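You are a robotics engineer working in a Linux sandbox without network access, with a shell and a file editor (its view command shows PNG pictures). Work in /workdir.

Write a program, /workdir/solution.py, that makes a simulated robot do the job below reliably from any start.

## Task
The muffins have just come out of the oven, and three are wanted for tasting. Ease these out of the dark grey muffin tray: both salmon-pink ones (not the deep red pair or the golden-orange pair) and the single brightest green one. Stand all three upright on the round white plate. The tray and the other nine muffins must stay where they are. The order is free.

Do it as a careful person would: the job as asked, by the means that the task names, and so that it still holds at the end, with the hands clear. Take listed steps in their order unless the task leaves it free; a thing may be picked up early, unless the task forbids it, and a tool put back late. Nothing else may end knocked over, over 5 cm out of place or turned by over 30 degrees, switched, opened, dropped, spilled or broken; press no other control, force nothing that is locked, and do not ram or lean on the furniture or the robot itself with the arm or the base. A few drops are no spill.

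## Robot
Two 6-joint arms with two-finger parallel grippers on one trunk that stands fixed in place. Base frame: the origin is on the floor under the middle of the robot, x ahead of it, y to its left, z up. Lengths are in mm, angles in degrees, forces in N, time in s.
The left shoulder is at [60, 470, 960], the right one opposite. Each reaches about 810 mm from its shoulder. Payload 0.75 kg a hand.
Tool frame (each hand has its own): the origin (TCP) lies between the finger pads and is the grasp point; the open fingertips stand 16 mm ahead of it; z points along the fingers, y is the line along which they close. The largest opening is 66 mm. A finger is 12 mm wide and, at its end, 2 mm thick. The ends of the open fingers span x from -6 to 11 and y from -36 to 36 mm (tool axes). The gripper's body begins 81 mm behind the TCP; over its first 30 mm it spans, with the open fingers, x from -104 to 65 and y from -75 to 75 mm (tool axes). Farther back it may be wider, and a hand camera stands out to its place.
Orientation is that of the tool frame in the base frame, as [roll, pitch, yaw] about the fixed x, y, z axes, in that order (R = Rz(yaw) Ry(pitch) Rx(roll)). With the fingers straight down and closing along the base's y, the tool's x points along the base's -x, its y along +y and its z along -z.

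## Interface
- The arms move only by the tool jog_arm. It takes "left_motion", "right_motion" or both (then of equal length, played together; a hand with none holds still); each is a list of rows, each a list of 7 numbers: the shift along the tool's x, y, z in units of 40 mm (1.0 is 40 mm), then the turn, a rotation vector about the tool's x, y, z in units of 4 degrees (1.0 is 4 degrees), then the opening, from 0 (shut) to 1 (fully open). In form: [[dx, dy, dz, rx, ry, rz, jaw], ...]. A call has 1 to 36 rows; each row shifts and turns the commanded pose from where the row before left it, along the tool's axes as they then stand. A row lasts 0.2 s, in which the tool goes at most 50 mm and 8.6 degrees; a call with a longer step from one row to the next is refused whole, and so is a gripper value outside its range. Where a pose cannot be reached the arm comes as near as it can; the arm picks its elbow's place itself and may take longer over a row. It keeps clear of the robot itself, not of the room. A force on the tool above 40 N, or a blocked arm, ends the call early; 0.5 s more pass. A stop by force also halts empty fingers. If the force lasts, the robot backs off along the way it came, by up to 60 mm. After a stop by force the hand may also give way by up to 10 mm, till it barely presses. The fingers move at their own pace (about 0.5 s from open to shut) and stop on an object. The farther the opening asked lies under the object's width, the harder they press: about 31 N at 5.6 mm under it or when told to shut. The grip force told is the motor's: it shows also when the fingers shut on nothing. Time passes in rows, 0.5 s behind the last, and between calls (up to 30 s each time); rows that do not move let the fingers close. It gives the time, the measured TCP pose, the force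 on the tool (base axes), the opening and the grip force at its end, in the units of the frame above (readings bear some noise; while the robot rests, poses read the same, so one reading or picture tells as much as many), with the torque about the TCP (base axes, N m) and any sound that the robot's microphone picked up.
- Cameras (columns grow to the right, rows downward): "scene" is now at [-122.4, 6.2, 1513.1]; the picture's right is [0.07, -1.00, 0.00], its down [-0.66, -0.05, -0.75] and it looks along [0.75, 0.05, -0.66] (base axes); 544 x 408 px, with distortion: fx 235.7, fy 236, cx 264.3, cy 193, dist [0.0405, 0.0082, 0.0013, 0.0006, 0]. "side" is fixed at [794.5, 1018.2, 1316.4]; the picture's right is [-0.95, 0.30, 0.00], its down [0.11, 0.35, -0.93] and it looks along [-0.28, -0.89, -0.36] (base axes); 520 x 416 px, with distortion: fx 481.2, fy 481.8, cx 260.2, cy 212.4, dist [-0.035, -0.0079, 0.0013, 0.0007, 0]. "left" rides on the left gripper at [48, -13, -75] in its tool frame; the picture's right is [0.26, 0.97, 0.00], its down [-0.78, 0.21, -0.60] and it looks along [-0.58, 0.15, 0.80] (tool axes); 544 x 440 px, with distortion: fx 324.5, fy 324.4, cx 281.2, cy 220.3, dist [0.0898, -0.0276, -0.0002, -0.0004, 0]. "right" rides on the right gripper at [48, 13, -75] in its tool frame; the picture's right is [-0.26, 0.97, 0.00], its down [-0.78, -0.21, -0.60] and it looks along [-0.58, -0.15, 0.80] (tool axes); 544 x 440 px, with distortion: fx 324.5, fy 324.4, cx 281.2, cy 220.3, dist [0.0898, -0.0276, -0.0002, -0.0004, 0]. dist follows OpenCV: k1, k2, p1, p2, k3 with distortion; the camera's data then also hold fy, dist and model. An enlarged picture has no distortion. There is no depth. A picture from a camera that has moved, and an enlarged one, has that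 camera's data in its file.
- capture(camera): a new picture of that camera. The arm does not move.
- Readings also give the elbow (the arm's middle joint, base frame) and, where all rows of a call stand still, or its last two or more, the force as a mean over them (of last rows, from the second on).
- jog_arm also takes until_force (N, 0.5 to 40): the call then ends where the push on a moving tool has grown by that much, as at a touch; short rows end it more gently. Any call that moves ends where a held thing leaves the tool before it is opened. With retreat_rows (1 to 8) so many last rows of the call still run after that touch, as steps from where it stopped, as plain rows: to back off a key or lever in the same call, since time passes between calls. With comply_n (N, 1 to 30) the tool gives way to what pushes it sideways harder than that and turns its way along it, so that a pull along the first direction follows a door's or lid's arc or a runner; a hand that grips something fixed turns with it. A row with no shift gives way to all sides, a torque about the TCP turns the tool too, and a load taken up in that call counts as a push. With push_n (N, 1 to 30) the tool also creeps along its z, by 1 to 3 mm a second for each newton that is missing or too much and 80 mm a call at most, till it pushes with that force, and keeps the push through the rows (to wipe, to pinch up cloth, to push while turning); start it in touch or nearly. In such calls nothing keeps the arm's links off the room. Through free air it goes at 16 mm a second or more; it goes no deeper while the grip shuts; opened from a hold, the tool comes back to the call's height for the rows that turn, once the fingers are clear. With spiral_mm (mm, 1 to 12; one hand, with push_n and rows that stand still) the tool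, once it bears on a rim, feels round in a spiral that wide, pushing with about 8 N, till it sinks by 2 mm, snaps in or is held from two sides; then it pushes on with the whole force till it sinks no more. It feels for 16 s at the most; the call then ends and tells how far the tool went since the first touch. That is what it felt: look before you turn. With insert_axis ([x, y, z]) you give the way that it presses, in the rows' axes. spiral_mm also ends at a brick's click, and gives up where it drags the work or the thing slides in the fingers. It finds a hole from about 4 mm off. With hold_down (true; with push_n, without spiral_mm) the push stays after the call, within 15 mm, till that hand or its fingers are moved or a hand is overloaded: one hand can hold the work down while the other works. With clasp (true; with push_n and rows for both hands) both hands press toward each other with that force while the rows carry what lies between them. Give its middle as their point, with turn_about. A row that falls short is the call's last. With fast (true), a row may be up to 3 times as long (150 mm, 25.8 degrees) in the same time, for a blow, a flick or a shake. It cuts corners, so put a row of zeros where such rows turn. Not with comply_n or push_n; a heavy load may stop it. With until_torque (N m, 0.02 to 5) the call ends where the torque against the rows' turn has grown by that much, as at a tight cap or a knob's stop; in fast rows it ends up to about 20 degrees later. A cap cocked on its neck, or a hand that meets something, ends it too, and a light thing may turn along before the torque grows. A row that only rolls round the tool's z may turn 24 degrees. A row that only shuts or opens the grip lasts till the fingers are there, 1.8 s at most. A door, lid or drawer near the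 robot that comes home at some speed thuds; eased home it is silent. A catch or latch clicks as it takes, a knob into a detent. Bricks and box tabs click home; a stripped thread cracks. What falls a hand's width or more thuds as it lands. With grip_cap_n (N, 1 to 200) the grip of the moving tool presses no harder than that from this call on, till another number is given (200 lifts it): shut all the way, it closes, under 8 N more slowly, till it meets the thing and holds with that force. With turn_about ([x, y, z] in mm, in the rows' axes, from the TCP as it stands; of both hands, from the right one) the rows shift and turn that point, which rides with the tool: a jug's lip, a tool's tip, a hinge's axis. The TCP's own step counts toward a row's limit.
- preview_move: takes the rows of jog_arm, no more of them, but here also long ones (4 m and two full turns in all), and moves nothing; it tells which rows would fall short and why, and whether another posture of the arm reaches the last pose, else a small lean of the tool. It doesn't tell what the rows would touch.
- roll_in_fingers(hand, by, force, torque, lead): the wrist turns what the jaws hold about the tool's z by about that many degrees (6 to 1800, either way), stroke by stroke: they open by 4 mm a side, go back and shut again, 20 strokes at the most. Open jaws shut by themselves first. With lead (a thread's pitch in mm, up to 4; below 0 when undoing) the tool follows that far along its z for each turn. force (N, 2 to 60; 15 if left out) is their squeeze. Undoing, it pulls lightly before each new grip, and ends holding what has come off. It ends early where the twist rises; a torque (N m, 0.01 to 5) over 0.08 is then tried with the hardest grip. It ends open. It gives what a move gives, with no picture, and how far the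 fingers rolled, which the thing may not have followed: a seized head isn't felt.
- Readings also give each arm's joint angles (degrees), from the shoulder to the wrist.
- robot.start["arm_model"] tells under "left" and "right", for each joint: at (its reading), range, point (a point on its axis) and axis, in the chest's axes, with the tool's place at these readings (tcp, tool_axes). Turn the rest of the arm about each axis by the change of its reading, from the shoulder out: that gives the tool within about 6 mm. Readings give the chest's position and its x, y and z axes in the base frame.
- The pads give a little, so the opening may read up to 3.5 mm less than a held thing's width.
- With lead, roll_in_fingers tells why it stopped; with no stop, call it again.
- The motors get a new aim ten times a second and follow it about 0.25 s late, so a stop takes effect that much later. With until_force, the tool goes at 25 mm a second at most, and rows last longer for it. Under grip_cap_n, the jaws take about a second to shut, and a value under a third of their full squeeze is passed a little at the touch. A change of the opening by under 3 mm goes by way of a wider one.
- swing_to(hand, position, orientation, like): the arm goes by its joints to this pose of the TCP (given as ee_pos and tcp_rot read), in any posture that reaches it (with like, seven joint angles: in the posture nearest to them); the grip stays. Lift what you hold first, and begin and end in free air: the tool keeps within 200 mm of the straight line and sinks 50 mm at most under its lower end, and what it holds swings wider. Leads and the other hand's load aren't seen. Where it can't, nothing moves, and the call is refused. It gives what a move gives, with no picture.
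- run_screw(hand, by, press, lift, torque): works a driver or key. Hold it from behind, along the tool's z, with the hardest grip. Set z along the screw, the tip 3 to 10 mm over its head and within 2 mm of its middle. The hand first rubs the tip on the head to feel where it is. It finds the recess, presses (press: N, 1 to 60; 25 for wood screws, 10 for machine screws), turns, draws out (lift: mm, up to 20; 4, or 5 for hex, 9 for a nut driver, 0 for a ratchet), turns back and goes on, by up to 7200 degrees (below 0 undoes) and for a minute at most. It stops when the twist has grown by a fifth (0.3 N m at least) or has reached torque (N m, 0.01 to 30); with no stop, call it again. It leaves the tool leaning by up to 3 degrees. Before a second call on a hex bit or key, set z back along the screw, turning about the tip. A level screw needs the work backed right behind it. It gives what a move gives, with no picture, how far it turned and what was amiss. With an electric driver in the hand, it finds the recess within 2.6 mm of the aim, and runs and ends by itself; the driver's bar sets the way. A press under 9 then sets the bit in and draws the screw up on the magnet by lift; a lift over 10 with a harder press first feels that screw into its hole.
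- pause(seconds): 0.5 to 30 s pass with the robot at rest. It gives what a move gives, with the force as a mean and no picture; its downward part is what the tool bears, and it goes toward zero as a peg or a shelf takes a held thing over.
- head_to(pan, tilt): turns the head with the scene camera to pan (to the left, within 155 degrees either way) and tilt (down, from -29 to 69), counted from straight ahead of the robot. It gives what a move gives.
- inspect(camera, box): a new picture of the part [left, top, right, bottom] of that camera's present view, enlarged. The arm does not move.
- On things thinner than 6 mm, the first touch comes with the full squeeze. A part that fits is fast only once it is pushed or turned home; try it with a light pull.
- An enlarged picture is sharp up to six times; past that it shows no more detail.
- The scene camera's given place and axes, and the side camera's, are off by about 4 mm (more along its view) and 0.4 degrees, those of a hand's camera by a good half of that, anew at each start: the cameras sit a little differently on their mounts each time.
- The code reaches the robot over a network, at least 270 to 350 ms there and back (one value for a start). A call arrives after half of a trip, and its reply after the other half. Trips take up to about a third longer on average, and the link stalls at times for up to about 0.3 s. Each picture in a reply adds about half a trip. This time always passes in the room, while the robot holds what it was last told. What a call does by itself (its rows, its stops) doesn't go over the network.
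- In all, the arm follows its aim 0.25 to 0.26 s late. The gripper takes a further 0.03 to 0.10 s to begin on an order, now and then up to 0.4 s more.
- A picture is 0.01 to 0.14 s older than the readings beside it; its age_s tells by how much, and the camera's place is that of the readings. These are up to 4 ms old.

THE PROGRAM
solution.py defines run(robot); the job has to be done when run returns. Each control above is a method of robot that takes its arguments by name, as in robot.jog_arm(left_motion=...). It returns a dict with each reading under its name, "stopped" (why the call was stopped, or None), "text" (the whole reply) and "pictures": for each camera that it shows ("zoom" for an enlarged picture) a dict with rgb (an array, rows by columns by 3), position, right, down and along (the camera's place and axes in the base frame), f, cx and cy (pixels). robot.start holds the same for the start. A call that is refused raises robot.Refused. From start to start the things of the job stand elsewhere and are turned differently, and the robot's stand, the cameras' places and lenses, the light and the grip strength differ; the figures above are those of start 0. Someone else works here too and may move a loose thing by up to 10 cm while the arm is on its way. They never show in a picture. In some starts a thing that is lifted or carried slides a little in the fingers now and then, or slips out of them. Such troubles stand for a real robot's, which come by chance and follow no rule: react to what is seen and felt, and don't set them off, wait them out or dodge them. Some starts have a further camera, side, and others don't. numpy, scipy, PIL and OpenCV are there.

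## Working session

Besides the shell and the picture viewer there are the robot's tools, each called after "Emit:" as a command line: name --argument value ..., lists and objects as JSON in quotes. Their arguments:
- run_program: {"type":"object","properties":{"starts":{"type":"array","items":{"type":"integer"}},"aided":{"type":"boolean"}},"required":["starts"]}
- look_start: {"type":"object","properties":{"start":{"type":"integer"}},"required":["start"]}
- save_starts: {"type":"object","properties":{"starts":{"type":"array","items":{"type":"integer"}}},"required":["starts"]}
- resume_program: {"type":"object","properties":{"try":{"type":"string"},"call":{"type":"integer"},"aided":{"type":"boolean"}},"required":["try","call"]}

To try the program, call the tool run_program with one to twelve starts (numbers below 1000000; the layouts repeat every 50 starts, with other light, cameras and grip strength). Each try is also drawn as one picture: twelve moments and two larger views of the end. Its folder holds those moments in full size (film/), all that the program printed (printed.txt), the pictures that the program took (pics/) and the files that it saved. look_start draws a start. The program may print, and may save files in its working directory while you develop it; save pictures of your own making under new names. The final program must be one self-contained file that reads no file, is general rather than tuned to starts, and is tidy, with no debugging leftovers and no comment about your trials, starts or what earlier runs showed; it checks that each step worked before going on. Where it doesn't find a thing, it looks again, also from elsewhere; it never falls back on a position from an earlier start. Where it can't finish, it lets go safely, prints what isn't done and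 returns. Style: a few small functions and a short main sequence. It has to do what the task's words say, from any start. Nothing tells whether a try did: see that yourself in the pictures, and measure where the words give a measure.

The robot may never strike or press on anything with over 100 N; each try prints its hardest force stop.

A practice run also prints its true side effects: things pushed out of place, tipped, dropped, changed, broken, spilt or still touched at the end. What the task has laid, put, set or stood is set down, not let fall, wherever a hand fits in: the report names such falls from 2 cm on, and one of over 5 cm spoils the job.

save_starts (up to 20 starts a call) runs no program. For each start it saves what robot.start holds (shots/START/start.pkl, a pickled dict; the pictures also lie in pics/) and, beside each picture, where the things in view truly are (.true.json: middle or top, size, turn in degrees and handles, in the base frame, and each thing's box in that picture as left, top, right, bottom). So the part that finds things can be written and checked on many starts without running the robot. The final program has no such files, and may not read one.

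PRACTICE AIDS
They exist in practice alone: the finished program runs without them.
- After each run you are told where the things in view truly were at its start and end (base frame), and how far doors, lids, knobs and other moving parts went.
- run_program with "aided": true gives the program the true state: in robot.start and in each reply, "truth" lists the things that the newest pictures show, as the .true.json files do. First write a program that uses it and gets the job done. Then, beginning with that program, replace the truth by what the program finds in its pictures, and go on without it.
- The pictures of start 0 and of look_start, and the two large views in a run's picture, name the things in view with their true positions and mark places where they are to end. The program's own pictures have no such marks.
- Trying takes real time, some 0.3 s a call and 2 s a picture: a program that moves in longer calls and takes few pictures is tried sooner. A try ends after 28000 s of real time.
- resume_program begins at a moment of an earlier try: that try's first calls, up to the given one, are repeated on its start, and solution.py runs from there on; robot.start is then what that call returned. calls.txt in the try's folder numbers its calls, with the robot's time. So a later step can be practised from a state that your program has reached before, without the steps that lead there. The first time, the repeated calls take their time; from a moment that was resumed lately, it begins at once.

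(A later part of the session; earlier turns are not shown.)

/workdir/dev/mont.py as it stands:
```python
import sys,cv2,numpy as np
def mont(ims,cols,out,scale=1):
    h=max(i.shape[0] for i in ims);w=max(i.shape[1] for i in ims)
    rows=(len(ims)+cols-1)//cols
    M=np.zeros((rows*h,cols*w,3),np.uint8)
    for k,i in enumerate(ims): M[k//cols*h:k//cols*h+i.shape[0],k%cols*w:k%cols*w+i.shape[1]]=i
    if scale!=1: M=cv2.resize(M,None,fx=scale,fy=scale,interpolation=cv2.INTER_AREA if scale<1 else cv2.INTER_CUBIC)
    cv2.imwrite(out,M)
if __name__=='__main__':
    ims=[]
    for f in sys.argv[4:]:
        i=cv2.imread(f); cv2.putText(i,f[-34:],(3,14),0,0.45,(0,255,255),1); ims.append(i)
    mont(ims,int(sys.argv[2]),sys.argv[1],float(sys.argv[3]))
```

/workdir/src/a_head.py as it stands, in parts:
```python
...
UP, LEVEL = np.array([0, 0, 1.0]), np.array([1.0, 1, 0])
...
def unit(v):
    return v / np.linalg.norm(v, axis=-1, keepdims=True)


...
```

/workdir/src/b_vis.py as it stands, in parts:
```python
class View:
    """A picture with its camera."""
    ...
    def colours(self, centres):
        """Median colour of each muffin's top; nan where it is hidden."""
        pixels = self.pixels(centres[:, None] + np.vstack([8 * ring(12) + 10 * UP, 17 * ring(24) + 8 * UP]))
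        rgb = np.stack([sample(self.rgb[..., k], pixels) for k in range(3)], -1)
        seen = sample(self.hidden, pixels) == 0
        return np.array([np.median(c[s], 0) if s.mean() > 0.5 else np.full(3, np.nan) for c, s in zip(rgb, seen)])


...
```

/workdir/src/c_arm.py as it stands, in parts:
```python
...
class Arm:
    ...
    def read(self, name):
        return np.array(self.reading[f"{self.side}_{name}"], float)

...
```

```bash
cd /workdir && cat src/c_arm.py src/d_job.py src/z_dev.py
```

```text
class Trouble(Exception):
    """A step did not work."""


class Arm:
    """One arm, moved by its fingertips, with its camera."""

    def __init__(self, robot, side):
        self.robot, self.side, self.reading = robot, side, robot.start
        self.model = robot.start["arm_model"][side]
        self.shoulder = np.add(robot.start["chest position"], self.model["point"][1])
        self.skew = np.eye(3)  # how the hand is truly turned from its reading
        self.lead = np.zeros(6)  # how far each joint's command lies ahead of the joint
        self.width = OPEN
        view, (tip, axes) = View(robot.start["pictures"][side]), self.pose()
        self.camera, self.camera_axes = TIP + (view.eye - tip) @ axes, axes.T @ view.axes

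    def read(self, name):
        return np.array(self.reading[f"{self.side}_{name}"], float)

    def pose(self):
        axes = Rotation.from_euler("xyz", self.read("tcp_rot"), degrees=True).as_matrix() @ self.skew
        return self.read("ee_pos") + axes @ TIP, axes

    def outward(self, point):
        return unit((point - self.shoulder) * LEVEL)

    def facing(self, point, tilt):
        """Tool axes with the fingers down, leaning by tilt degrees away from the shoulder."""
        x, y, _ = self.outward(point)
        return Rotation.from_euler("ZY", [np.arctan2(y, x), np.radians(180 - tilt)]).as_matrix()

    def tilt_for(self, *points):
        """The least lean of the fingers at which all the points are in reach."""
        for tilt in range(10, 60):
            wrists = [point - HAND_LENGTH * self.facing(point, tilt) @ self.skew[2] for point in points]
            if np.linalg.norm(wrists - self.shoulder, axis=1).max() < WRIST_REACH + 0.5 * tilt:
                return tilt
        raise Trouble("out of reach")

    def forward(self, angles):
        """TCP, tool axes and Jacobian at these joint angles."""
        rot, shift, axes, points = np.eye(3), np.array(self.reading["chest position"], float), [], []
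        for j, angle in zip(JOINTS, angles):
            axes.append(rot @ self.model["axis"][j])
            points.append(rot @ self.model["point"][j] + shift)
            step = turn(axes[-1] * np.radians(angle - self.model["at"][j]))
            rot, shift = step @ rot, step @ (shift - points[-1]) + points[-1]
        tool = rot @ Rotation.from_matrix(np.transpose(self.model["tool_axes"])).as_matrix()
        tcp = rot @ self.model["tcp"] + shift
        return tcp, tool, np.hstack([np.cross(axes, tcp - points), 200 * np.array(axes)]).T

    def inverse(self, tcp, tool, angles):
        for _ in range(8):
            place, axes, jacobian = self.forward(angles)
            miss = np.r_[tcp - place, 200 * turn_between(axes, tool)]
            angles = angles + np.degrees(np.linalg.solve(jacobian.T @ jacobian + 25 * np.eye(6), jacobian.T @ miss))
        return angles

    def play(self, tcp):
        """By how many degrees, either way, a command must lead each joint to overcome its friction."""
        reach = np.linalg.norm((tcp - self.shoulder) * LEVEL)
        return -np.array([0.18, 0.0042 * reach, 0.5, 0.05, 0.6, 0.15]), np.array([0.18, 0, 0.45, 0.05, 0, 0.15])

    def move(self, tip, axes=None, width=None, step=25):
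        """Take the fingertips along a straight line, step mm a row."""
        here, now = self.pose()
        axes = now if axes is None else axes
        self.width = self.width if width is None else width
        angles = self.read("joint angles")[JOINTS]
        tcp, tool, _ = self.forward(angles)
        shift, swing = tip - here - (axes - now) @ TIP, turn_between(now, axes)
        count = int(max(np.linalg.norm(shift) / step, np.linalg.norm(swing) / 0.1)) + 1
        aim, rows = self.forward(angles + self.lead), []
        for part in np.linspace(0, 1, count + 1)[1:]:
            ahead = self.inverse(tcp + part * shift, turn(part * swing) @ tool, angles)
            self.lead = np.clip(self.lead + 12 * (ahead - angles), *self.play(tcp + part * shift))
            angles, last, aim = ahead, aim, self.forward(ahead + self.lead)
            row = np.r_[(aim[0] - last[0]) @ last[1] / 40, np.degrees(turn_between(last[1], aim[1]) @ last[1]) / 4]
            split = int(max(np.linalg.norm(row[:3]) / 1.2, np.linalg.norm(row[3:]) / 2.1)) + 1
            rows += [[*(row / split).tolist(), self.width / OPEN]] * split
        rows += [[0, 0, 0, 0, 0, 0, self.width / OPEN]] * 2
        for first in range(0, len(rows), 36):
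            self.reading = self.robot.jog_arm(**{f"{self.side}_motion": rows[first:first + 36]})
            if self.reading["stopped"]:
                self.lead = np.zeros(6)
                if "left the tool" in self.reading["stopped"]:
                    return
                raise Trouble(f"the arm was stopped: {self.reading['stopped']}")
        self.lead = np.clip(angles + self.lead - self.read("joint angles")[JOINTS], *self.play(self.read("ee_pos")))

    def go(self, tip, tilt=0, **how):
        """Move through free air, leaning as needed, and make up for what the joints fall short."""
        for _ in range(3):
            self.move(tip, self.facing(tip, max(tilt, self.tilt_for(tip))), **how)
            if np.linalg.norm(self.pose()[0] - tip) < 5:
                break

    def grip(self, width):
        self.width = width
        self.reading = self.robot.jog_arm(**{f"{self.side}_motion": [[0, 0, 0, 0, 0, 0, width / OPEN]] * 3})

    def park(self):
        """Fold the arm and swing it aside, out of the head camera's way."""
        self.go(self.shoulder + 260 * self.outward(self.pose()[0]) + 190 * UP)
        self.go(self.shoulder + [260, 0, 190])
        self.go(self.shoulder + [130, np.copysign(225, self.shoulder[1]), 190])

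    def look(self):
        view = View(self.robot.capture(camera=self.side)["pictures"][self.side])
        tip, axes = self.pose()
        view.eye, view.axes = tip + axes @ (self.camera - TIP), axes @ self.camera_axes
        finger = np.linspace(FINGER_END, FINGER_END + 2.7 * (FINGER_ROOT - FINGER_END), 4).reshape(-1, 3)
        finger[:, 1] -= (OPEN - self.read("width")) / 2
        for side in (-1, 1):
            view.hide(view.lens((finger * [1, side, 1] - self.camera) @ self.camera_axes))
        return view

    def calibrate(self):
        """Find where the camera sits on the hand, from the open fingers' edges against a bright ground."""
        view, points, outs = self.look(), [], []
        for side, ends in itertools.product((-1, 1), ((FINGER_ROOT[0], FINGER_END[0]), FINGER_END[1:3],
                                                      (FINGER_END[2], FINGER_ROOT[2]))):
            points.append(np.linspace(*ends, 16)[2:-2] * [1, side, 1])
            along = unit(np.gradient(view.lens((points[-1] - self.camera) @ self.camera_axes), axis=0))
            outs.append(side * np.c_[-along[:, 1], along[:, 0]])
        points, outs, grey = np.vstack(points), np.vstack(outs), view.rgb.mean(2) + 10
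        for span, gap in ((8, 2.5), (1.2, 1)):
            shifts = np.array(list(itertools.product(np.linspace(-span, span, 21), repeat=3))) * [1, 1, 1.6]
            places = self.camera + shifts @ self.camera_axes.T
            pixels = view.lens((points - places[:, None]) @ self.camera_axes)
            near, far = ([sample(grey, pixels + way * outs) for way in (reach, -reach)] for reach in (gap, 5))
            self.camera = places[np.clip((near[0] - near[1]) / (far[0] + far[1]), -0.6, 0.6).mean(1).argmax()]

    def adopt(self, view):
        """Take over a fitted view's turn; gives the shift of the things that its place implies."""
        self.skew = turn(turn_between(self.camera_axes, self.skew @ self.pose()[1].T @ view.axes))
        tip, axes = self.pose()
        return tip + axes @ (self.camera - TIP) - view.eye


GRIP = 45
SPOTS = [(16, -38), (16, 38), (-40, 0)]
HEAD_POSES = [(20, 38), (45, 38), (-10, 45), (-40, 38), (20, 55)]


def head_views(robot):
    for pan, tilt in HEAD_POSES:
        robot.head_to(pan=pan, tilt=tilt)
        yield View(robot.capture(camera="scene")["pictures"]["scene"])


def close_up(robot, view, centre, radius):
    pixels = view.pixels(centre + radius * ring(16))
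    box = np.clip([pixels.min(0), pixels.max(0)], 0, view.white.shape[::-1])
    return View(robot.inspect(camera="scene", box=box.ravel().astype(int).tolist())["pictures"]["zoom"])


def find_from_head(robot, shade, pattern, counts, shape, yaws=(0,), rise=20):
    for view in head_views(robot):
        centres, score = search(view, getattr(view, shade), pattern, counts, shape[0], 1100, yaws)
        note('head score', round(score, 2))
        if score > 0.15:
            view = close_up(robot, view, centres.mean(0), 220)
            eye = view.eye
            _, swing, _, good = fit(view, getattr(view, shade), centres[counts], shape, [20, 20, rise, 1e-4, 1e-4, 0.1])
            note('head good', round(np.concatenate(good).mean(), 2))
            if np.concatenate(good).mean() > 0.45:
                return (centres - view.eye) @ swing + eye, view.colours(centres)
    raise Trouble("the tray or the plate is not to be seen")


class Tray:
    def __init__(self, robot):
        self.robot, self.full = robot, np.ones(len(CUPS), bool)
        self.cups, self.colours = find_from_head(robot, "cake", CUPS + [600, 0, WORKTOP], self.full, MUFFIN, range(-90, 90, 3))

    def wanted(self, plate):
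        pinks = sorted(np.argsort(hue(self.colours))[2:4], key=lambda i: np.linalg.norm(self.cups[i] - plate))
        return [*pinks, np.argmax(self.colours[:, 1] - self.colours[:, ::2].max(1))]

    def corner(self, plate):
        return self.cups[np.linalg.norm(self.cups - plate, axis=1).argmin()]

    def sight(self, arm, index, wide=False):
        view, cups, angles = arm.look(), self.cups, (-6, -3, 0, 3, 6)
        if wide:
            cups, sc = search(view, view.cake, cups, self.full, MUFFIN[0], 330, angles, angles)
        shift, swing, own, good = fit(view, view.cake, cups[self.full], MUFFIN, [20, 20, 20, 0.1, 0.1, 0.1] if wide else [3, 3, 3, 0.02, 0.02, 0.02])
        mine = self.full[:index].sum()
        _D['log'][-1].update(colours=view.colours(cups), ref=self.colours, full=self.full.copy(), index=index, wide=wide)
        if np.concatenate(good).mean() < 0.4 or good[mine].sum() < 10:
            raise Trouble("the hand camera lost the muffin")
        self.cups = cups + arm.adopt(view)
        note('tray', self.cups[index], own[mine], 'good', good[mine].sum(), round(np.concatenate(good).mean(), 2), 'shift', shift,
             'off', (arm.pose()[0] - self.cups[index]) @ arm.facing(cups[index], 0) * [-1, 1, -1])
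        return self.cups[index] + own[mine] * LEVEL, view.colours(cups)[index]


class Plate:
    def __init__(self, robot):
        self.robot = robot
        self.seen = self.place = find_from_head(robot, "white", np.array([[600, 0, WORKTOP + 20.0]]), [0], PLATE)[0][0]

    def has_moved(self):
        seen = find_from_head(self.robot, "white", self.seen[None], [0], PLATE, rise=0.01)[0][0]
        shift, self.seen = seen - self.seen, seen
        self.place = self.place + shift
        note('plate moved', shift)
        return np.linalg.norm(shift) > 4

    def hover(self, arm, offset, tilt):
        for _ in range(4):
            arm.go(self.place + offset, tilt)
            if not self.has_moved():
                return
        raise Trouble("the plate does not stay put")

    def sight(self, arm, wide=True):
        view = arm.look()
        centres = search(view, view.white, self.place[None], [0], PLATE[0], 160, leans=(-3, 0, 3))[0]
        shift, swing, _, good = fit(view, view.white, centres, PLATE, [20, 20, 20, 0.02, 0.02, 0.001])
        note('plate good', good[0].sum(), len(good[0]), centres[0] - self.place, shift)
        if good[0].sum() < 35:
            raise Trouble("the hand camera does not find the plate")
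        return view, centres[0]

    def measure(self, arm):
        out = arm.outward(self.place)
        self.hover(arm, 65 * UP - 80 * out, arm.tilt_for(self.place))
        c0 = arm.camera
        arm.calibrate()
        note('cam', arm.camera - c0)
        view, centre = self.sight(arm)
        self.place = centre + arm.adopt(view)
        note('plate', self.place)
        return [a * out + b * np.cross(UP, out) for a, b in SPOTS]


def holding(arm, colour):
    view, (tip, axes) = arm.look(), arm.pose()
    pixels = view.pixels(tip - 6 * axes[:, 2] + np.vstack([5 * ring(12), 11 * ring(24)]))
    hues = sample(hue(view.rgb), pixels) - hue(colour)
    note('holding', np.percentile(hues, [10, 50, 90]), (abs(hues) < 10).mean())
    return (abs(hues) < 10).mean() > 0.5


def look_at_tray(arm, tray, index, tilt):
    arm.go(tray.cups[index] - 70 * arm.outward(tray.cups[index]) + 100 * UP, tilt)
    return tray.sight(arm, index, wide=True)


def pick(arm, tray, index, tilt):
    muffin, colour = look_at_tray(arm, tray, index, min(tilt, 25))
    out = arm.outward(muffin)
    tilt = max(tilt, arm.tilt_for(muffin + 10 * UP))
    note('PICK', index, 'tilt', tilt)
    axes = arm.facing(muffin, tilt)
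    for height in (55, 28, 16):
        arm.move(muffin + height * UP - 0.6 * (height - 5) * out, axes, 60, step=10)
        muffin = tray.sight(arm, index)[0]
    for width in (60, 56.5, 53):
        arm.move(muffin + 10 * UP - 3 * out, axes, width, step=5)
        muffin = tray.sight(arm, index)[0]
        arm.move(muffin - 3 * UP - out, axes, step=3)
        note('   depth', (arm.pose()[0] - muffin) @ arm.facing(muffin, 0) * [-1, 1, -1])
        if arm.pose()[0][2] < muffin[2] + 2.5 + 5 * np.sin(np.radians(tilt)):
            break
    arm.move(muffin - 11 * UP, axes, width - 5, step=3)
    note('   depth', (arm.pose()[0] - muffin) @ arm.facing(muffin, 0) * [-1, 1, -1])
    arm.grip(GRIP)
    note('   hold', (arm.pose()[0] - muffin) @ arm.facing(muffin, 0) * [-1, 1, -1])
    arm.move(muffin + 30 * UP, axes, step=6)
    arm.go(muffin + 65 * UP - 10 * out, tilt, step=10)
    side(muffin + 50 * UP)
    if not holding(arm, colour):
        raise Trouble("the muffin did not come out")
    tray.full[index] = False
    return colour, tilt


def set_down(arm, plate, spot, colour, tilt):
    out = arm.outward(plate.place)
    plate.hover(arm, spot + 45 * UP - 20 * out, tilt)
    if not holding(arm, colour):
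        raise Trouble("the muffin slipped out")
    tilt = max(tilt, arm.tilt_for(plate.place + spot))
    note('PLACE tilt', tilt)
    arm.go(plate.place + spot + 15 * UP - 5 * out, tilt, step=10)
    arm.go(plate.place + spot, tilt, step=4)
    side(plate.place + spot)
    arm.grip(OPEN)
    arm.go(plate.place + spot + 45 * UP - 15 * out, tilt, step=8)
    arm.go(plate.place - 140 * out + 140 * UP)
    plate.sight(arm)


def main(robot):
    arm, other = Arm(robot, "left"), Arm(robot, "right")
    other.park()
    arm.park()
    tray, plate = Tray(robot), Plate(robot)
    wanted = tray.wanted(plate.place)
    look_at_tray(arm, tray, wanted[0], 0)
    for index, spot in zip(wanted, plate.measure(arm)):
        corner = tray.corner(plate.place)
        arm.go(corner - 70 * arm.outward(corner) + 110 * UP)
        colour, tilt = pick(arm, tray, index, arm.tilt_for(plate.place + spot) - 15)
        arm.go(tray.corner(plate.place) + 65 * UP - 10 * arm.outward(corner), tilt)
        set_down(arm, plate, spot, colour, tilt)
    arm.park()
    plate.has_moved()




# ---- development wrapper
import pickle, traceback
np.set_printoptions(precision=1, suppress=True, linewidth=220, floatmode='fixed', sign=' ', legacy='1.25')
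_D = dict(log=[], lines=[], n=0, robot=None, truth={})
def note(*a):
    _D['lines'].append(' '.join(str(x) for x in a))
def side(p, half=50):
    robot = _D['robot']
    if 'side' in robot.start['pictures']:
        u, v = View(robot.start['pictures']['side']).pixels(p)
        try: robot.inspect(camera='side', box=[int(u - half), int(v - .8 * half), int(u + half), int(v + .8 * half)])
        except robot.Refused as e: note('side refused', e)
class _Spy:
    def __init__(s, r): s.r = r; s.start = r.start; s.Refused = r.Refused; s.last = {k: v for k, v in r.start.items() if k != 'pictures'}
    def __getattr__(s, n):
        def call(**k):
            x = getattr(s.r, n)(**k)
            if n == 'jog_arm': _D['jogs'].append((k, s.last, {a: b for a, b in x.items() if a not in ('pictures', 'truth')}))
            if 'left_ee_pos' in x: s.last = {k: v for k, v in x.items() if k != 'pictures'}
            if n in ('capture', 'inspect'):
                _D['log'].append(dict(cam=k['camera'], pic=list(x['pictures'].values())[0], truth=x.get('truth'), reading=s.last))
                t = ''
                for th in x.get('truth') or []:
                    if 0 and th['name'] in ('pink muffin', 'bright green muffin'): t += f" {th['name'][:1]}{th.get('centre')}^{th.get('top_z')}"
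                    if 0 and th['name'] == 'plate': t += f" plate{th.get('top')}"
                note(f"  [{len(_D['log']) - 1}] {n} {k['camera']}", t)
            return x
        return call
_move, _grip, _fit, _look = Arm.move, Arm.grip, fit, Arm.look
def _state(a):
    return ('F', a.read('contact_force'), 'w', a.read('width'), 'g', a.read('grip_force'), 'skew', np.degrees(Rotation.from_matrix(a.skew).as_rotvec()), 't', a.reading['time_s'], a.reading['stopped'] or '', *[l for l in a.reading['text'].split('\n') if 'reach' in l or 'sound' in l or 'heard' in l])
def _m(a, tip, *x, **k):
    try: _move(a, tip, *x, **k)
    finally: note('  move', a.side[0], np.array(tip, float), 'err', a.pose()[0] - tip, *_state(a))
def _g(a, *x, **k):
    _grip(a, *x, **k); note('  grip', a.pose()[0], *_state(a))
def _l(a, *x, **k):
    v = _look(a, *x, **k); _D['log'][-1].update(eye=v.eye, axes=v.axes, hidden=v.hidden > 0, pose=a.pose()); return v
def fit(view, shade, centres, shape, *x, **k):
    r = _fit(view, shade, centres, shape, *x, **k)
    _D['log'][-1].update(fit=dict(eye=view.eye, axes=view.axes, centres=centres, own=r[2], shape=shape, hidden=view.hidden > 0))
    return r
Arm.move, Arm.grip, Arm.look = _m, _g, _l
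_run = main if 'main' in globals() else run
def run(robot):
    _D.update(log=[], lines=[], jogs=[], robot=_Spy(robot))
    try: _run(_D['robot'])
    except Exception: note(traceback.format_exc()); print(traceback.format_exc()[-400:])
    open('notes.txt', 'w').write('\n'.join(_D['lines']) + '\n')
    pickle.dump(_D['log'], open('log.pkl', 'wb'))
    pickle.dump(_D['jogs'], open('jogs.pkl', 'wb'))
```

```bash
cd /workdir && cat dev/x2.py; cat dev/n.sh; cat dev/show.py; cat dev/end.py; ls runs; grep -h RES runs/013_*/notes.txt
```

```text
def main(robot):
    rng=np.random.default_rng(int(abs(sum(robot.start['left_ee_pos']))*10)+SEED)
    arm, other = Arm(robot, "left"), Arm(robot, "right")
    other.park()
    arm.park()
    tray, plate = Tray(robot), Plate(robot)
    look_at_tray(arm, tray, 0, 0)
    plate.measure(arm)
    arm.go(tray.cups[0] - 70 * arm.outward(tray.cups[0]) + 110 * UP)
    def tr(m):
        T=[t for t in _D['log'][-1]['truth'] if 'corners' in t and 'muffin' in t['name']]
        return min(T,key=lambda t:np.linalg.norm((t['centre']-m)[:2]))
    order=rng.permutation(len(SETS))
    for n,index in enumerate((0,1,2,3,4,5,6,7)):
        tilt = TILTS[index>3]
        ahead,steps,final=SETS[order[n%len(SETS)]]
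        muffin, colour = look_at_tray(arm, tray, index, 25)
        out = arm.outward(muffin); F=arm.facing(muffin, 0) * [-1, 1, -1]
        axes = arm.facing(muffin, tilt); k=np.tan(np.radians(tilt))
        for height in (50, 20, 11):
            arm.move(muffin + height * UP - 0.6 * (height - 5) * out, axes, steps[0][1], step=10)
            muffin = tray.sight(arm, index)[0]
        t0=tr(muffin); ds=[]
        try:
            for z,w in steps:
                arm.move(muffin + z * UP + out*(ahead*k*min(1,(5-z)/14)-1), axes, w, step=3); ds.append((arm.pose()[0]-muffin)@F)
            arm.grip(final); ds.append((arm.pose()[0]-muffin)@F); p=arm.pose()[0]
            arm.go(muffin + 45 * UP + out*ahead*k, tilt, step=6)
            arm.robot.pause(seconds=4)
            arm.look(); t=tr(muffin); tip=(arm.pose()[0]-muffin)@F; c=(np.array(t['centre'])-t0['centre'])@F
            note('RES',len(_D['log'])-1,'i',index,'tilt',tilt,'ahead',ahead,str(steps).replace(' ',''),final,'|',*[d[[0,2]] for d in ds],'lat',ds[0][1].round(1),'| tip-ring',(tip-c)[[0,2]],'top',t['top_z']-t['centre'][2],'g',arm.read('grip_force'))
            arm.go(p + 8*UP, tilt, step=6)
        except Trouble as e: note('RES trouble',e)
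        arm.grip(57)
        arm.go(muffin + 40 * UP - 15*out, tilt, step=8)
        tray.full[index]=index>3
SEED=0
TILTS=(44,33)
A=((-3,60),(-11,55)); B=((-4,60),(-6,56))
SETS=[(a,s,f) for a in (3,11) for s in (A,B) for f in (45,39)]
#!/bin/bash
# notes of a run, shortened
sed 's/skew \[[^]]*\]//; s/  */ /g; s/\[ /[/g' runs/$1/notes.txt | grep -v 'capture scene\|inspect side' | cut -c1-170
import pickle,sys
sys.path.insert(0,'dev')
from mont import mont
exec(open('src/a_head.py').read()+open('src/b_vis.py').read())
def draw(l,tag):
    im=l['pic']['rgb'][...,::-1].copy()
    if 'fit' in l:
        f=l['fit']; v=View(l['pic']); v.eye,v.axes=f['eye'],f['axes']
        for c,o in zip(f['centres'],f['own']):
            c=c+o*LEVEL; uv=v.pixels(c+outline(v.eye-c,f['shape'][0]+o[2],f['shape'][1],int(f['shape'][0])))
            for p in np.clip(uv,-9999,9999): cv2.circle(im,tuple((p*16).astype(int).tolist()),20,(255,0,255),-1,cv2.LINE_AA,4)
        cv2.drawContours(im,cv2.findContours(f['hidden'].astype(np.uint8),cv2.RETR_LIST,cv2.CHAIN_APPROX_NONE)[0],-1,(0,160,255),1)
    k=min(544/im.shape[1],440/im.shape[0]); im=cv2.resize(im,None,fx=k,fy=k)
    cv2.putText(im,tag,(3,20),0,0.7,(0,255,255),2); return im
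if __name__=='__main__':
    ims=[]
    for a in sys.argv[3:]:
        d,_,sel=a.partition(':'); log=pickle.load(open(f'runs/{d}/log.pkl','rb')); idx=[]
        for p in (sel.split(',') if sel else [f'0..{len(log)-1}']):
            idx+=list(range(int(p.split('..')[0]),int(p.split('..')[-1])+1))
        ims+=[draw(log[i],f"{d[9:]}:{i%len(log)}") for i in idx if i<len(log)]
    mont(ims,int(sys.argv[1]),'dev/m1.png',float(sys.argv[2]))
import pickle,sys,numpy as np
np.set_printoptions(precision=0,suppress=True,linewidth=200)
for d in sys.argv[1:]:
    log=pickle.load(open(f'{d}/log.pkl','rb'))
    T=log[-1]['truth']
    for t in T:
        if t['name'] in('pink muffin','bright green muffin'):
            c=np.array(t['corners']); print(d,t['name'][:4],t['centre'],t['top_z'],'r',np.linalg.norm((c-t['centre'])[:,:2],axis=1),'z',c[:,2])
002_start1
004_start7
005_start7
006_start7
007_start0
008_start0
009_start0
009_start13
009_start15
009_start17
009_start2
009_start32
009_start6
009_start9
010_start0
010_start7
011_start2
011_start7
012_start0
012_start13
012_start15
012_start23
012_start3
012_start7
013_start13
013_start3
013_start32
013_start6
013_start7
013_start9
RES 13 i 0 tilt 44 ahead 11 ((-4,60),(-6,56)) 39 | [ 9.6  2.8] [ 11.0   0.5] [ 9.9 -3.9] lat 0.8 | tip-ring [ 8.2  1.2] top 18.0 g 2.5
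RES 18 i 1 tilt 44 ahead 3 ((-4,60),(-6,56)) 45 | [ 2.5  2.4] [ 3.8  0.1] [ 3.8 -3.3] lat 0.7 | tip-ring [ 5.8  4.2] top 24.0 g 1.0
RES 23 i 2 tilt 44 ahead 11 ((-3,60),(-11,55)) 39 | [ 9.6  5.5] [13.0 -0.8] [12.3 -8.0] lat -1.4 | tip-ring [ 6.9 -4.2] top 18.0 g 3.6
RES 13 i 0 tilt 44 ahead 3 ((-4,60),(-6,56)) 45 | [ 3.4  3.4] [ 3.5  1.0] [ 3.1 -4.0] lat -0.2 | tip-ring [  2.8  40.5] top 18.0 g 0.1
RES 18 i 1 tilt 44 ahead 3 ((-3,60),(-11,55)) 39 | [ 2.1  2.1] [ 4.9 -0.5] [ 4.3 -4.9] lat 1.6 | tip-ring [ 5.0  5.1] top 26.0 g 2.3
RES 23 i 2 tilt 44 ahead 3 ((-3,60),(-11,55)) 45 | [ 2.7  2.5] [ 6.0 -1.2] [ 5.8 -3.6] lat 0.8 | tip-ring [ 2.9 -2.1] top 18.0 g 2.2
RES 13 i 0 tilt 44 ahead 3 ((-4,60),(-6,56)) 39 | [ 2.9  3.8] [ 3.8  1.6] [ 4.2 -3.8] lat -1.2 | tip-ring [-0.3 -2.1] top 18.0 g 2.9
RES 18 i 1 tilt 44 ahead 11 ((-4,60),(-6,56)) 39 | [ 8.6  0.5] [ 9.6 -1.6] [ 9.6 -3.6] lat 0.2 | tip-ring [ 5.0  2.4] top 19.0 g 3.1
RES 23 i 2 tilt 44 ahead 3 ((-3,60),(-11,55)) 39 | [ 1.3  2.0] [ 4.5 -0.2] [ 5.0 -5.9] lat 0.5 | tip-ring [-0.1 -1.1] top 19.0 g 2.3
RES 28 i 3 tilt 44 ahead 3 ((-4,60),(-6,56)) 45 | [ 2.2  1.5] [ 3.3 -0.2] [ 3.0 -2.7] lat -0.6 | tip-ring [ 7.8  6.4] top 28.0 g 1.6
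RES 33 i 4 tilt 33 ahead 3 ((-3,60),(-11,55)) 45 | [ 2.2  2.6] [ 4.7 -1.3] [ 4.9 -5.5] lat 0.0 | tip-ring [ 1.4 -3.3] top 18.0 g 2.0
RES 38 i 5 tilt 33 ahead 11 ((-3,60),(-11,55)) 39 | [ 3.7  0.7] [ 7.2 -3.6] [ 8.6 -8.2] lat -0.0 | tip-ring [ 4.9 -2.0] top 19.0 g 3.0
RES 13 i 0 tilt 44 ahead 11 ((-3,60),(-11,55)) 45 | [ 7.6  3.9] [ 13.5   0.7] [14.8 -3.1] lat -1.7 | tip-ring [-6.9 31.0] top 28.0 g 1.8
RES 18 i 1 tilt 44 ahead 11 ((-3,60),(-11,55)) 39 | [ 7.8  1.0] [13.7 -2.5] [14.1 -4.2] lat 0.3 | tip-ring [ 7.6 -3.3] top 19.0 g 2.4
RES 23 i 2 tilt 44 ahead 11 ((-4,60),(-6,56)) 39 | [ 8.0  1.4] [ 9.1 -1.4] [ 8.7 -4.5] lat -0.6 | tip-ring [ 9.1  3.1] top 18.0 g 3.8
RES 13 i 0 tilt 44 ahead 11 ((-4,60),(-6,56)) 39 | [ 9.2  3.0] [ 10.5   0.8] [ 9.7 -5.1] lat -0.4 | tip-ring [ 7.8  0.8] top 18.0 g 3.2
RES 18 i 1 tilt 44 ahead 3 ((-4,60),(-6,56)) 39 | [ 2.8  2.5] [ 3.0  0.7] [ 2.7 -4.9] lat 0.2 | tip-ring [ 2.9  3.6] top 19.0 g 2.5
RES 23 i 2 tilt 44 ahead 3 ((-3,60),(-11,55)) 45 | [ 2.4  1.8] [ 5.0 -1.0] [ 5.0 -3.8] lat -0.7 | tip-ring [ 1.1 -0.9] top 18.0 g 1.5
RES 28 i 3 tilt 44 ahead 11 ((-3,60),(-11,55)) 39 | [ 9.4  2.2] [12.1 -0.4] [11.6 -7.4] lat 0.3 | tip-ring [ 6.0 -4.1] top 18.0 g 2.7
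RES 33 i 4 tilt 33 ahead 3 ((-4,60),(-6,56)) 45 | [ 2.3  2.7] [ 3.1 -0.3] [ 3.0 -4.9] lat -1.0 | tip-ring [ 1.3 -1.3] top 18.0 g 1.4
RES 38 i 5 tilt 33 ahead 11 ((-4,60),(-6,56)) 45 | [ 6.0  1.5] [ 7.9 -1.8] [ 7.2 -5.3] lat 0.0 | tip-ring [ 7.5  1.0] top 19.0 g 1.6
RES 43 i 6 tilt 33 ahead 11 ((-3,60),(-11,55)) 45 | [ 3.3  1.2] [10.4 -3.0] [10.5 -7.3] lat -1.6 | tip-ring [ 2.8 -3.6] top 19.0 g 2.4
RES 48 i 7 tilt 33 ahead 3 ((-3,60),(-11,55)) 39 | [ 1.2  1.6] [ 4.0 -1.4] [ 3.6 -8.1] lat -0.1 | tip-ring [-0.1 -4.5] top 21.0 g 2.5
```

```bash
cd /workdir && ls runs/013_start7 runs/013_start7/film; cat runs/013_start7/printed.txt | head -30; dev/n.sh 013_start7 | head -40; python3 dev/show.py 3 0.8 013_start7:0..4 013_start13:-1
```

```text
runs/013_start7:
calls.txt
film
film.png
jogs.pkl
log.pkl
notes.txt
pics
printed.txt
solution.py

runs/013_start7/film:
00_0s.png
01_6s.png
02_6s.png
03_14s.png
04_14s.png
05_16s.png
06_16s.png
07_18s.png
08_18s.png
09_24s.png
10_24s.png
11_24s.png
^^^^^^^
  File "solution.py", line 490, in main
    look_at_tray(arm, tray, 0, 0)
    ~~~~~~~~~~~~^^^^^^^^^^^^^^^^^
  File "solution.py", line 419, in look_at_tray
    return tray.sight(arm, index, wide=True)
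           ~~~~~~~~~~^^^^^^^^^^^^^^^^^^^^^^^
  File "solution.py", line 362, in sight
    raise Trouble("the hand camera lost the muffin")
<run_path>.Trouble: the hand camera lost the muffin

 move r [320.0 -470.0 1149.9] err [-0.2 0.4 1.1] F [9.9 -1.4 9.7] w 66.2 g 0.1 t 1.5 
 move r [320.0 -469.9 1149.9] err [-0.7 -0.9 1.2] F [-5.2 1.1 -8.2] w 66.2 g 0.0 t 3.0 
 move r [190.0 -694.9 1149.9] err [1.6 -1.0 0.1] F [-3.6 7.3 -7.6] w 66.2 g 0.1 t 6.5 
 move l [312.7 409.1 1149.9] err [-1.1 1.0 1.0] F [11.2 -0.5 8.0] w 65.7 g 0.0 t 8.7 
 move l [320.0 470.1 1149.9] err [-2.2 0.7 3.4] F [-6.0 -1.4 -7.7] w 65.7 g 0.0 t 10.5 
 move l [190.0 695.1 1149.9] err [-0.2 2.3 -0.4] F [-4.4 -8.7 -8.7] w 65.7 g 0.1 t 14.0 
head score 0.6
 [1] inspect scene 
head good 0.91
head score 0.6
 [3] inspect scene 
head good 1.0
 move l [508.3 502.3 1048.0] err [-1.3 2.1 -1.2] F [-11.9 -0.7 -5.0] w 65.7 g 0.2 t 23.6 
 [4] capture left 
Traceback (most recent call last):
 File "solution.py", line 572, in run
 try: _run(_D['robot'])
 ~~~~^^^^^^^^^^^^^
 File "solution.py", line 490, in main
 look_at_tray(arm, tray, 0, 0)
 ~~~~~~~~~~~~^^^^^^^^^^^^^^^^^
 File "solution.py", line 419, in look_at_tray
 return tray.sight(arm, index, wide=True)
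 ~~~~~~~~~~^^^^^^^^^^^^^^^^^^^^^^^
 File "solution.py", line 362, in sight
 raise Trouble("the hand camera lost the muffin")
<run_path>.Trouble: the hand camera lost the muffin
```

View /workdir/dev/m1.png

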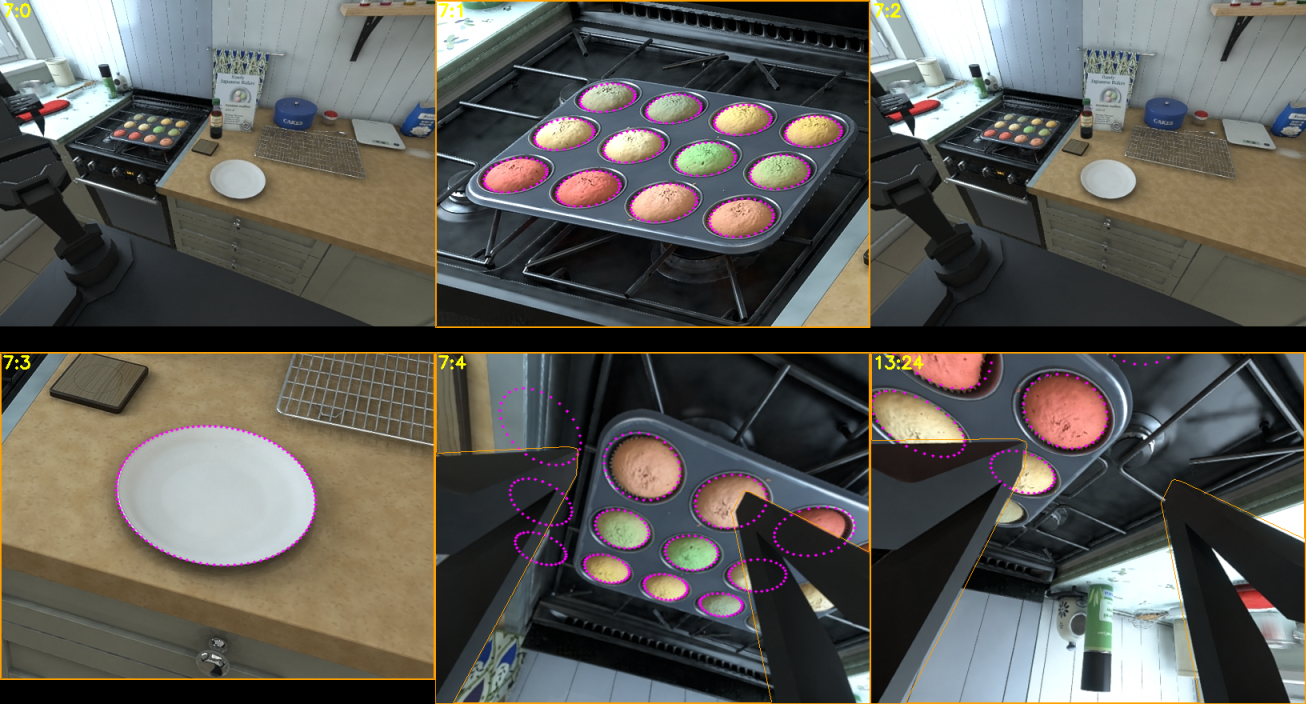

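```bash
cd /workdir && cat > dev/t5.py <<'E'
import pickle,sys,glob
exec(open('src/a_head.py').read()+open('src/b_vis.py').read())
np.set_printoptions(precision=2,suppress=True,linewidth=200)
def tint(rgb): 
    return rgb/rgb.sum(-1,keepdims=True)
for d in sorted(glob.glob('runs/01[23]_*')):
    log=pickle.load(open(d+'/log.pkl','rb'))
    for i,l in enumerate(log):
        if l.get('wide') and l['full'].all():
            f=l['fit']; v=View(l['pic']); v.eye,v.axes,v.hidden=f['eye'],f['axes'],f['hidden'].astype(np.float32)
            cups=f['centres']; r=[]
            for a,b in itertools.product((0,-1,1),repeat=2):
                c=cups+a*(cups[4]-cups[0])+b*(cups[1]-cups[0])
                m=np.linalg.norm(tint(v.colours(c))-tint(l['ref']),axis=1)
                r.append(np.nanmean(m))
                if a==b==0: m0=m
            # angular error of prediction
            k=l['index']; v2=View(l['pic']); v2.eye,v2.axes=l['eye'],l['axes']
            print(d[5:],i,np.array(r)*100,m0*100)
E
python3 dev/t5.py 2>&1 | grep -v Warn
```

```text
012_start0 4 [ 2.25  7.48  4.01 11.97 11.5  14.34 10.97 10.62 12.76] [2.8  2.79 3.22  nan 1.52 1.79  nan  nan 2.16 1.5   nan  nan]
012_start0 9 [ 2.46  8.53  4.27 12.53 11.13 15.41 11.11 11.12 12.78] [2.91 2.62 4.37  nan 1.56 1.68  nan  nan 2.23 1.87  nan  nan]
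012_start13 4 [ 0.49  7.69  4.29 12.54 11.68 15.61 12.97 13.24 13.75] [0.33 0.31 0.88  nan 0.19 1.22  nan  nan 0.35 0.16  nan  nan]
012_start13 9 [ 0.35  7.59  4.61 10.23 10.71  8.56 13.34 12.58 10.53] [0.45 0.18  nan  nan 0.22  nan 0.24  nan 0.53 0.51  nan  nan]
012_start15 4 [ 0.97  5.57  5.11  9.98  9.91 10.92  9.1   9.53  8.54] [1.97  nan  nan  nan 0.12 0.82 1.71  nan 0.78 1.16 0.63 0.56]
012_start15 9 [ 1.25  5.59  4.06 10.68  9.79 10.49  9.45  9.87  8.89] [2.24 1.55  nan  nan 0.33 1.07 2.07  nan 1.23 1.68 0.62 0.44]
012_start23 4 [ 1.05  6.07  5.39 11.05 10.53 13.7  10.01 10.38 11.42] [0.21 1.18 2.26  nan 1.37 1.62  nan  nan 0.15 0.53 1.13  nan]
012_start23 9 [ 1.19  6.05  5.31 11.04 10.55 13.64  9.94 10.52 10.72] [0.22 1.77 2.2   nan 1.41 1.62  nan  nan 0.21 0.65 1.4   nan]
012_start3 4 [ 1.53  5.93  6.53 13.   11.86 16.01 11.61 12.2  12.61] [1.93 0.08 0.17  nan 2.33 1.69  nan  nan 2.11 1.99 1.94  nan]
012_start3 9 [ 1.57  4.64  5.77 11.86 10.68 12.37 11.34 12.3  10.4 ] [1.45 0.66  nan  nan 2.32 1.57 0.75  nan 1.69 1.78 2.08 1.82]
012_start7 4 [ 1.11  7.84  5.75 12.38 11.46 12.88 11.48 11.75 12.5 ] [0.78 0.29  nan  nan 1.52 1.04  nan  nan 1.43 1.47 1.24  nan]
012_start7 9 [ 1.07  6.47  6.75 12.26 12.53 15.35 11.38 11.81 12.45] [0.56  nan  nan  nan 1.61 0.99  nan  nan 1.06 1.24 0.96  nan]
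013_start13 4 [ 0.48  7.79  4.33 12.71 11.88 15.77 13.5  13.62 14.19] [0.56 0.15 0.94  nan 0.28 0.96  nan  nan 0.31 0.18  nan  nan]
013_start13 9 [ 0.3   7.58  4.69 10.2  10.71  8.44 13.27 12.5  10.49] [0.49 0.19  nan  nan 0.04  nan 0.28  nan 0.32 0.46  nan  nan]
013_start3 4 [ 1.53  5.89  6.5  12.97 11.85 15.92 11.52 12.14 12.44] [1.72 0.21 0.17  nan 2.3  1.51  nan  nan 2.21 2.01 2.07  nan]
013_start3 9 [ 1.58  6.59  6.38 12.36 11.53 13.32 11.58 11.46 12.52] [1.23 0.87  nan  nan 2.03 1.17  nan  nan 1.77 1.5  2.46  nan]
013_start32 4 [ 1.1   6.2   5.87 13.16 12.16 15.44 11.93 12.15 13.53] [0.77 0.35 1.28  nan 1.54 0.7   nan  nan 1.05 1.47 1.67  nan]
013_start32 9 [ 0.82  8.18  5.1  12.91 12.05 15.87 12.5  12.57 14.43] [0.56 0.5  0.46  nan 1.3  0.76  nan  nan 0.77 1.4   nan  nan]
013_start6 4 [ 1.32  6.68  6.6  12.97 14.19 15.29 11.36 12.31 12.37] [1.01  nan  nan  nan 1.23 0.7   nan  nan 1.86 1.96 1.19  nan]
013_start6 9 [ 1.    5.84  5.94 12.64 11.56 15.36 11.33 11.28 12.23] [0.36 0.72 0.27  nan 1.42 1.15  nan  nan 1.07 1.62 1.39  nan]
013_start7 4 [ 7.68  9.49  1.12 11.57 10.28 12.59 12.08 11.77 11.82] [18.    1.53  7.06   nan   nan  3.89  8.73   nan 18.09  1.09  8.34  2.35]
013_start9 4 [ 1.52  7.88  0.65 11.49 12.56 10.27 12.71 11.62 13.34] [1.39 1.61  nan  nan 1.09  nan  nan  nan 1.48 2.01  nan  nan]
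013_start9 9 [ 1.76  8.05  3.65  9.95  9.78  9.33 12.32 12.09 11.12] [1.71 1.99  nan  nan 1.22 1.81 2.14  nan 1.57 1.87  nan  nan]
```

```bash
cd /workdir && cat > dev/t6.py <<'E'
import pickle,sys,glob
exec(open('src/a_head.py').read()+open('src/b_vis.py').read())
np.set_printoptions(precision=1,suppress=True,linewidth=200)
for d in sorted(glob.glob('runs/01[123]_*')):
    log=pickle.load(open(d+'/log.pkl','rb')); o=[]
    for i,l in enumerate(log):
        if l.get('wide'):
            f=l['fit']; k=l['full'][:l['index']].sum()
            ray=l['axes']@(f['axes'].T@(f['centres'][k]-f['eye']))
            tip=l['pose'][0]; out=unit((tip-[60,470,0])*LEVEL); pred=tip+70*out-100*UP
            p=l['eye']+ray*(pred[2]-l['eye'][2])/ray[2]
            o.append((i,(p-pred)[:2].round().astype(int).tolist(), int((l['eye']+ray-pred)[2])))
    print(d[5:],o[:5])
E
python3 dev/t6.py 2>&1 | grep -v Warn; grep -h -m3 'tray' runs/013_*/notes.txt | cut -c1-150; for r in runs/01[23]_*; do grep -h  'skew' $r/notes.txt | tail -1 | grep -o 'skew \[[^]]*\]'; done
```

```text
011_start2 []
011_start7 []
012_start0 [(4, [-7, -10], -11), (9, [1, 2], 1)]
012_start13 [(4, [-16, -5], 0), (9, [5, 0], 0), (21, [-4, -10], -2), (33, [-2, -12], -1)]
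012_start15 [(4, [-10, 7], 3), (9, [-1, 1], 0), (22, [4, 3], 1), (34, [-3, -4], 1)]
012_start23 [(4, [-7, -5], 0), (9, [10, 1], 6), (21, [-15, -13], -4)]
012_start3 [(4, [-22, -3], -5), (9, [6, 1], 5), (21, [-5, -6], 1), (33, [3, 1], 0)]
012_start7 [(4, [-6, -1], -11), (9, [5, 0], 5), (21, [-5, -2], 2), (33, [0, -4], -3)]
013_start13 [(4, [-16, -6], 0), (9, [3, -2], -1), (14, [-5, -14], 0), (19, [-4, -18], -1), (24, [-87, -19], 4)]
013_start3 [(4, [-21, -3], -5), (9, [6, 1], 2), (14, [-12, -14], 4), (19, [-8, -11], 2), (24, [-90, -3], 3)]
013_start32 [(4, [1, -3], 4), (9, [3, 1], 0), (14, [-8, 6], -1), (19, [-3, 9], -1), (24, [-5, 9], -2)]
013_start6 [(4, [8, 10], -5), (9, [3, -1], 5), (14, [-1, 8], 0), (19, [-2, 14], -4), (24, [-3, 16], -5)]
013_start7 [(4, [-12, -81], -14)]
013_start9 [(4, [-9, 13], -4), (9, [0, -2], 0), (14, [-8, -5], 1), (19, [-2, -1], 0), (24, [-1, 7], 0)]
tray [ 473.4  351.6  935.7] [-0.3  0.3  0.1] good 42 0.96 shift [-18.5   3.0  -2.3] off [-58.7   5.0  98.6]
tray [ 479.3  354.9  934.4] [-0.5  0.2 -0.0] good 40 0.95 shift [  2.5 -15.8   1.3] off [-74.1  -3.9 101.2]
tray [ 482.8  360.6  933.7] [-0.4  0.1 -0.3] good 34 0.84 shift [-2.8 -2.3  1.7] off [-29.8  -6.5  50.0]
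tray [ 576.8  549.1  935.8] [-0.4  0.1  0.1] good 40 0.96 shift [-17.5  27.8   3.6] off [-55.4   7.7 103.1]
tray [ 581.9  540.5  935.3] [-0.5  0.2 -0.1] good 40 0.92 shift [-21.1  35.8   1.4] off [-72.1  11.5  98.7]
tray [ 583.8  546.7  933.8] [-0.4 -0.0 -0.5] good 33 0.8 shift [-1.5 -5.5  3.3] off [-30.9  -7.4  51.3]
tray [ 478.8  453.3  940.6] [-0.4  0.2  0.0] good 41 0.96 shift [ -0.4 -15.4   2.0] off [-64.8   1.9  97.8]
tray [ 480.1  450.2  940.5] [-0.4  0.1  0.1] good 39 0.92 shift [  6.3  12.5   0.8] off [-71.2   3.3  99.8]
tray [ 478.7  448.4  942.0] [-0.4 -0.0 -0.1] good 32 0.81 shift [ 1.9 -0.8 -0.4] off [-26.9   1.8  50.0]
tray [ 632.3  552.9  939.2] [-0.5  0.2  0.1] good 40 0.95 shift [ 12.4   8.4  15.0] off [-76.4  -1.2 110.0]
tray [ 628.8  552.3  943.4] [-0.5 -0.0 -0.0] good 41 0.9 shift [ 14.7 -15.0  -3.1] off [-66.6  -1.3  95.1]
tray [ 627.3  547.4  946.0] [-0.3  0.1 -0.4] good 33 0.76 shift [ 2.6  1.8 -2.0] off [-25.9   4.1  49.0]
    look_at_tray(arm, tray, 0, 0)
  File "solution.py", line 419, in look_at_tray
    return tray.sight(arm, index, wide=True)
tray [ 479.5  351.9  935.4] [-0.3  0.3  0.1] good 41 0.97 shift [-2.2 40.0  1.4] off [-64.6   1.4 103.0]
tray [ 480.0  350.5  934.8] [-0.4  0.2 -0.0] good 40 0.94 shift [ 1.6 -9.2  0.7] off [-69.9   0.0  99.8]
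tray [ 481.0  352.3  934.5] [-0.3  0.3 -0.6] good 34 0.83 shift [-0.9 -2.2  1.0] off [-28.9  -2.7  50.9]
skew [-2.1 -1.2  2.0]
skew [-2.2  0.3 -0.7]
skew [-0.1 -1.5 -3.2]
skew [ 2.9 -2.1  4.1]
skew [ 2.0 -1.6  3.4]
skew [ 2.6  1.1 -5.9]
skew [ 2.5 -1.4  4.4]
skew [ 5.5 -1.7  4.4]
skew [ -4.9   0.7 -14.3]
skew [ 0.5  3.4 -4.8]
skew [ 0.0  0.0  0.0]
skew [-4.6 -0.7 -7.1]
```

```bash
cd /workdir && grep -v 'capture scene' runs/013_start32/notes.txt | sed 's/  */ /g' | grep -B22 Traceback | cut -c1-190; echo;  grep -v 'capture scene' runs/013_start6/notes.txt | sed 's/  */ /g' | grep -B12 Traceback | cut -c1-190; python3 dev/show.py 4 0.7 013_start32:-4..-1 013_start6:-4..-1
```

```text
 move l [ 554.9 549.1 961.8] err [ 1.4 1.3 0.4] F [-13.2 -3.0 -1.0] w 59.8 g 0.1 skew [-3.6 2.0 -9.3] t 221.7 
 [36] capture left 
tray [ 562.6 546.3 941.6] [-0.3 -0.1 0.1] good 34 0.7 shift [ 1.9 4.9 0.9] off [-5.7 5.0 20.5]
 move l [ 558.8 545.6 952.6] err [ 1.6 0.4 -0.4] F [ 1.6 2.2 6.5] w 59.8 g 0.0 skew [-3.5 2.5 -9.3] t 223.8 
 [37] capture left 
tray [ 563.3 545.5 940.9] [-0.1 -0.1 0.6] good 32 0.65 shift [-0.2 0.3 1.3] off [-3.0 0.9 11.2]
 move l [ 566.3 545.9 937.9] err [ 0.6 0.1 3.7] F [ 0.1 1.5 11.5] w 59.3 g 0.0 skew [-3.7 2.9 -9.7] t 226.7 
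 move l [ 569.3 546.4 929.9] err [ 1.1 0.1 7.4] F [-10.7 -2.0 14.2] w 53.8 g 0.0 skew [-3.7 2.9 -9.7] t 229.2 
 grip [ 571.7 546.6 932.7] F [ 5.4 1.0 1.9] w 42.7 g 2.2 skew [-3.7 2.9 -9.7] t 230.7 stopped in row 2 (left hand): the held thing left the tool; the commanded pose is now the measured one
 move l [ 570.3 546.6 985.9] err [-1.6 -0.9 8.3] F [-1.1 -0.6 -9.6] w 39.4 g 2.6 skew [-3.7 2.9 -9.7] t 233.8 
 move l [ 570.3 546.6 985.9] err [-1.0 1.0 5.2] F [-6.5 -1.9 1.0] w 39.4 g 3.0 skew [-3.7 2.9 -9.7] t 235.4 
 move l [ 570.3 546.6 985.9] err [ 0.8 -0.5 1.0] F [-0.9 1.4 4.7] w 39.4 g 3.0 skew [-3.7 2.9 -9.7] t 236.8 
 [38] capture left 
RES 38 i 5 tilt 33 ahead 11 ((-3,60),(-11,55)) 39 | [ 3.7 0.7] [ 7.2 -3.6] [ 8.6 -8.2] lat -0.0 | tip-ring [ 4.9 -2.0] top 19.0 g 3.0
 move l [ 571.7 546.6 940.7] err [ 0.4 -1.0 0.9] F [ 3.1 0.1 6.2] w 39.4 g 2.9 skew [-3.7 2.9 -9.7] t 244.9 
 grip [ 571.8 545.9 940.9] F [-1.9 0.2 3.2] w 57.4 g 0.1 skew [-3.7 2.9 -9.7] t 246.5 
 move l [ 548.5 542.8 980.9] err [ 0.4 -1.1 2.6] F [14.8 1.4 -0.9] w 57.5 g 0.1 skew [-3.7 2.9 -9.7] t 248.9 
 move l [ 480.0 605.8 1040.9] err [-0.4 -2.0 1.6] F [ 1.2 -0.8 -8.6] w 57.5 g 0.1 skew [-3.7 2.9 -9.7] t 251.2 
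 [39] capture left 
tray [ 551.8 651.3 942.5] [-0.5 -0.0 0.3] good 42 0.84 shift [ 9.5 -16.0 -4.1] off [-83.1 -21.8 100.1]
 move l [ 526.0 642.0 992.5] err [ 0.5 3.5 1.7] F [-10.5 -6.3 -0.2] w 59.9 g 0.1 skew [ -4.9 0.7 -14.3] t 254.7 
 [40] capture left 
Traceback (most recent call last):

 move l [ 628.7 723.1 992.9] err [ 1.9 -0.9 9.7] F [-7.2 -2.8 0.1] w 36.6 g 3.5 skew [-2.2 3.9 -5.0] t 138.1 
 move l [ 628.7 723.1 992.9] err [-0.3 0.1 -0.9] F [-6.2 -3.8 0.3] w 37.0 g 3.8 skew [-2.2 3.9 -5.0] t 140.3 
 [23] capture left 
RES 23 i 2 tilt 44 ahead 11 ((-4,60),(-6,56)) 39 | [ 8.0 1.4] [ 9.1 -1.4] [ 8.7 -4.5] lat -0.6 | tip-ring [ 9.1 3.1] top 18.0 g 3.8
 move l [ 627.2 721.6 951.5] err [ 1.0 -1.7 -0.1] F [-2.6 -1.6 3.5] w 37.1 g 3.1 skew [-2.2 3.9 -5.0] t 148.7 
 grip [ 627.8 719.8 950.3] F [-6.2 -2.1 1.5] w 57.5 g 0.0 skew [-2.2 3.9 -5.0] t 150.3 
 move l [ 605.4 712.3 987.9] err [ 0.4 -0.7 4.3] F [18.4 7.7 -1.8] w 57.5 g 0.0 skew [-2.2 3.9 -5.0] t 152.7 
 move l [ 548.4 765.5 1047.9] err [-1.2 -1.5 1.4] F [-19.2 -13.1 -10.3] w 57.5 g 0.1 skew [-2.2 3.9 -5.0] t 154.7 
 [24] capture left 
tray [ 612.6 814.1 943.8] [-0.2 -0.1 0.0] good 42 0.94 shift [ 7.2 4.7 4.0] off [-81.8 -9.2 105.6]
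 move l [ 589.5 799.8 993.8] err [-0.3 -0.3 -2.2] F [ 2.4 3.0 6.9] w 60.3 g 0.0 skew [ 0.5 3.4 -4.8] t 158.3 
 [25] capture left 
Traceback (most recent call last):
```

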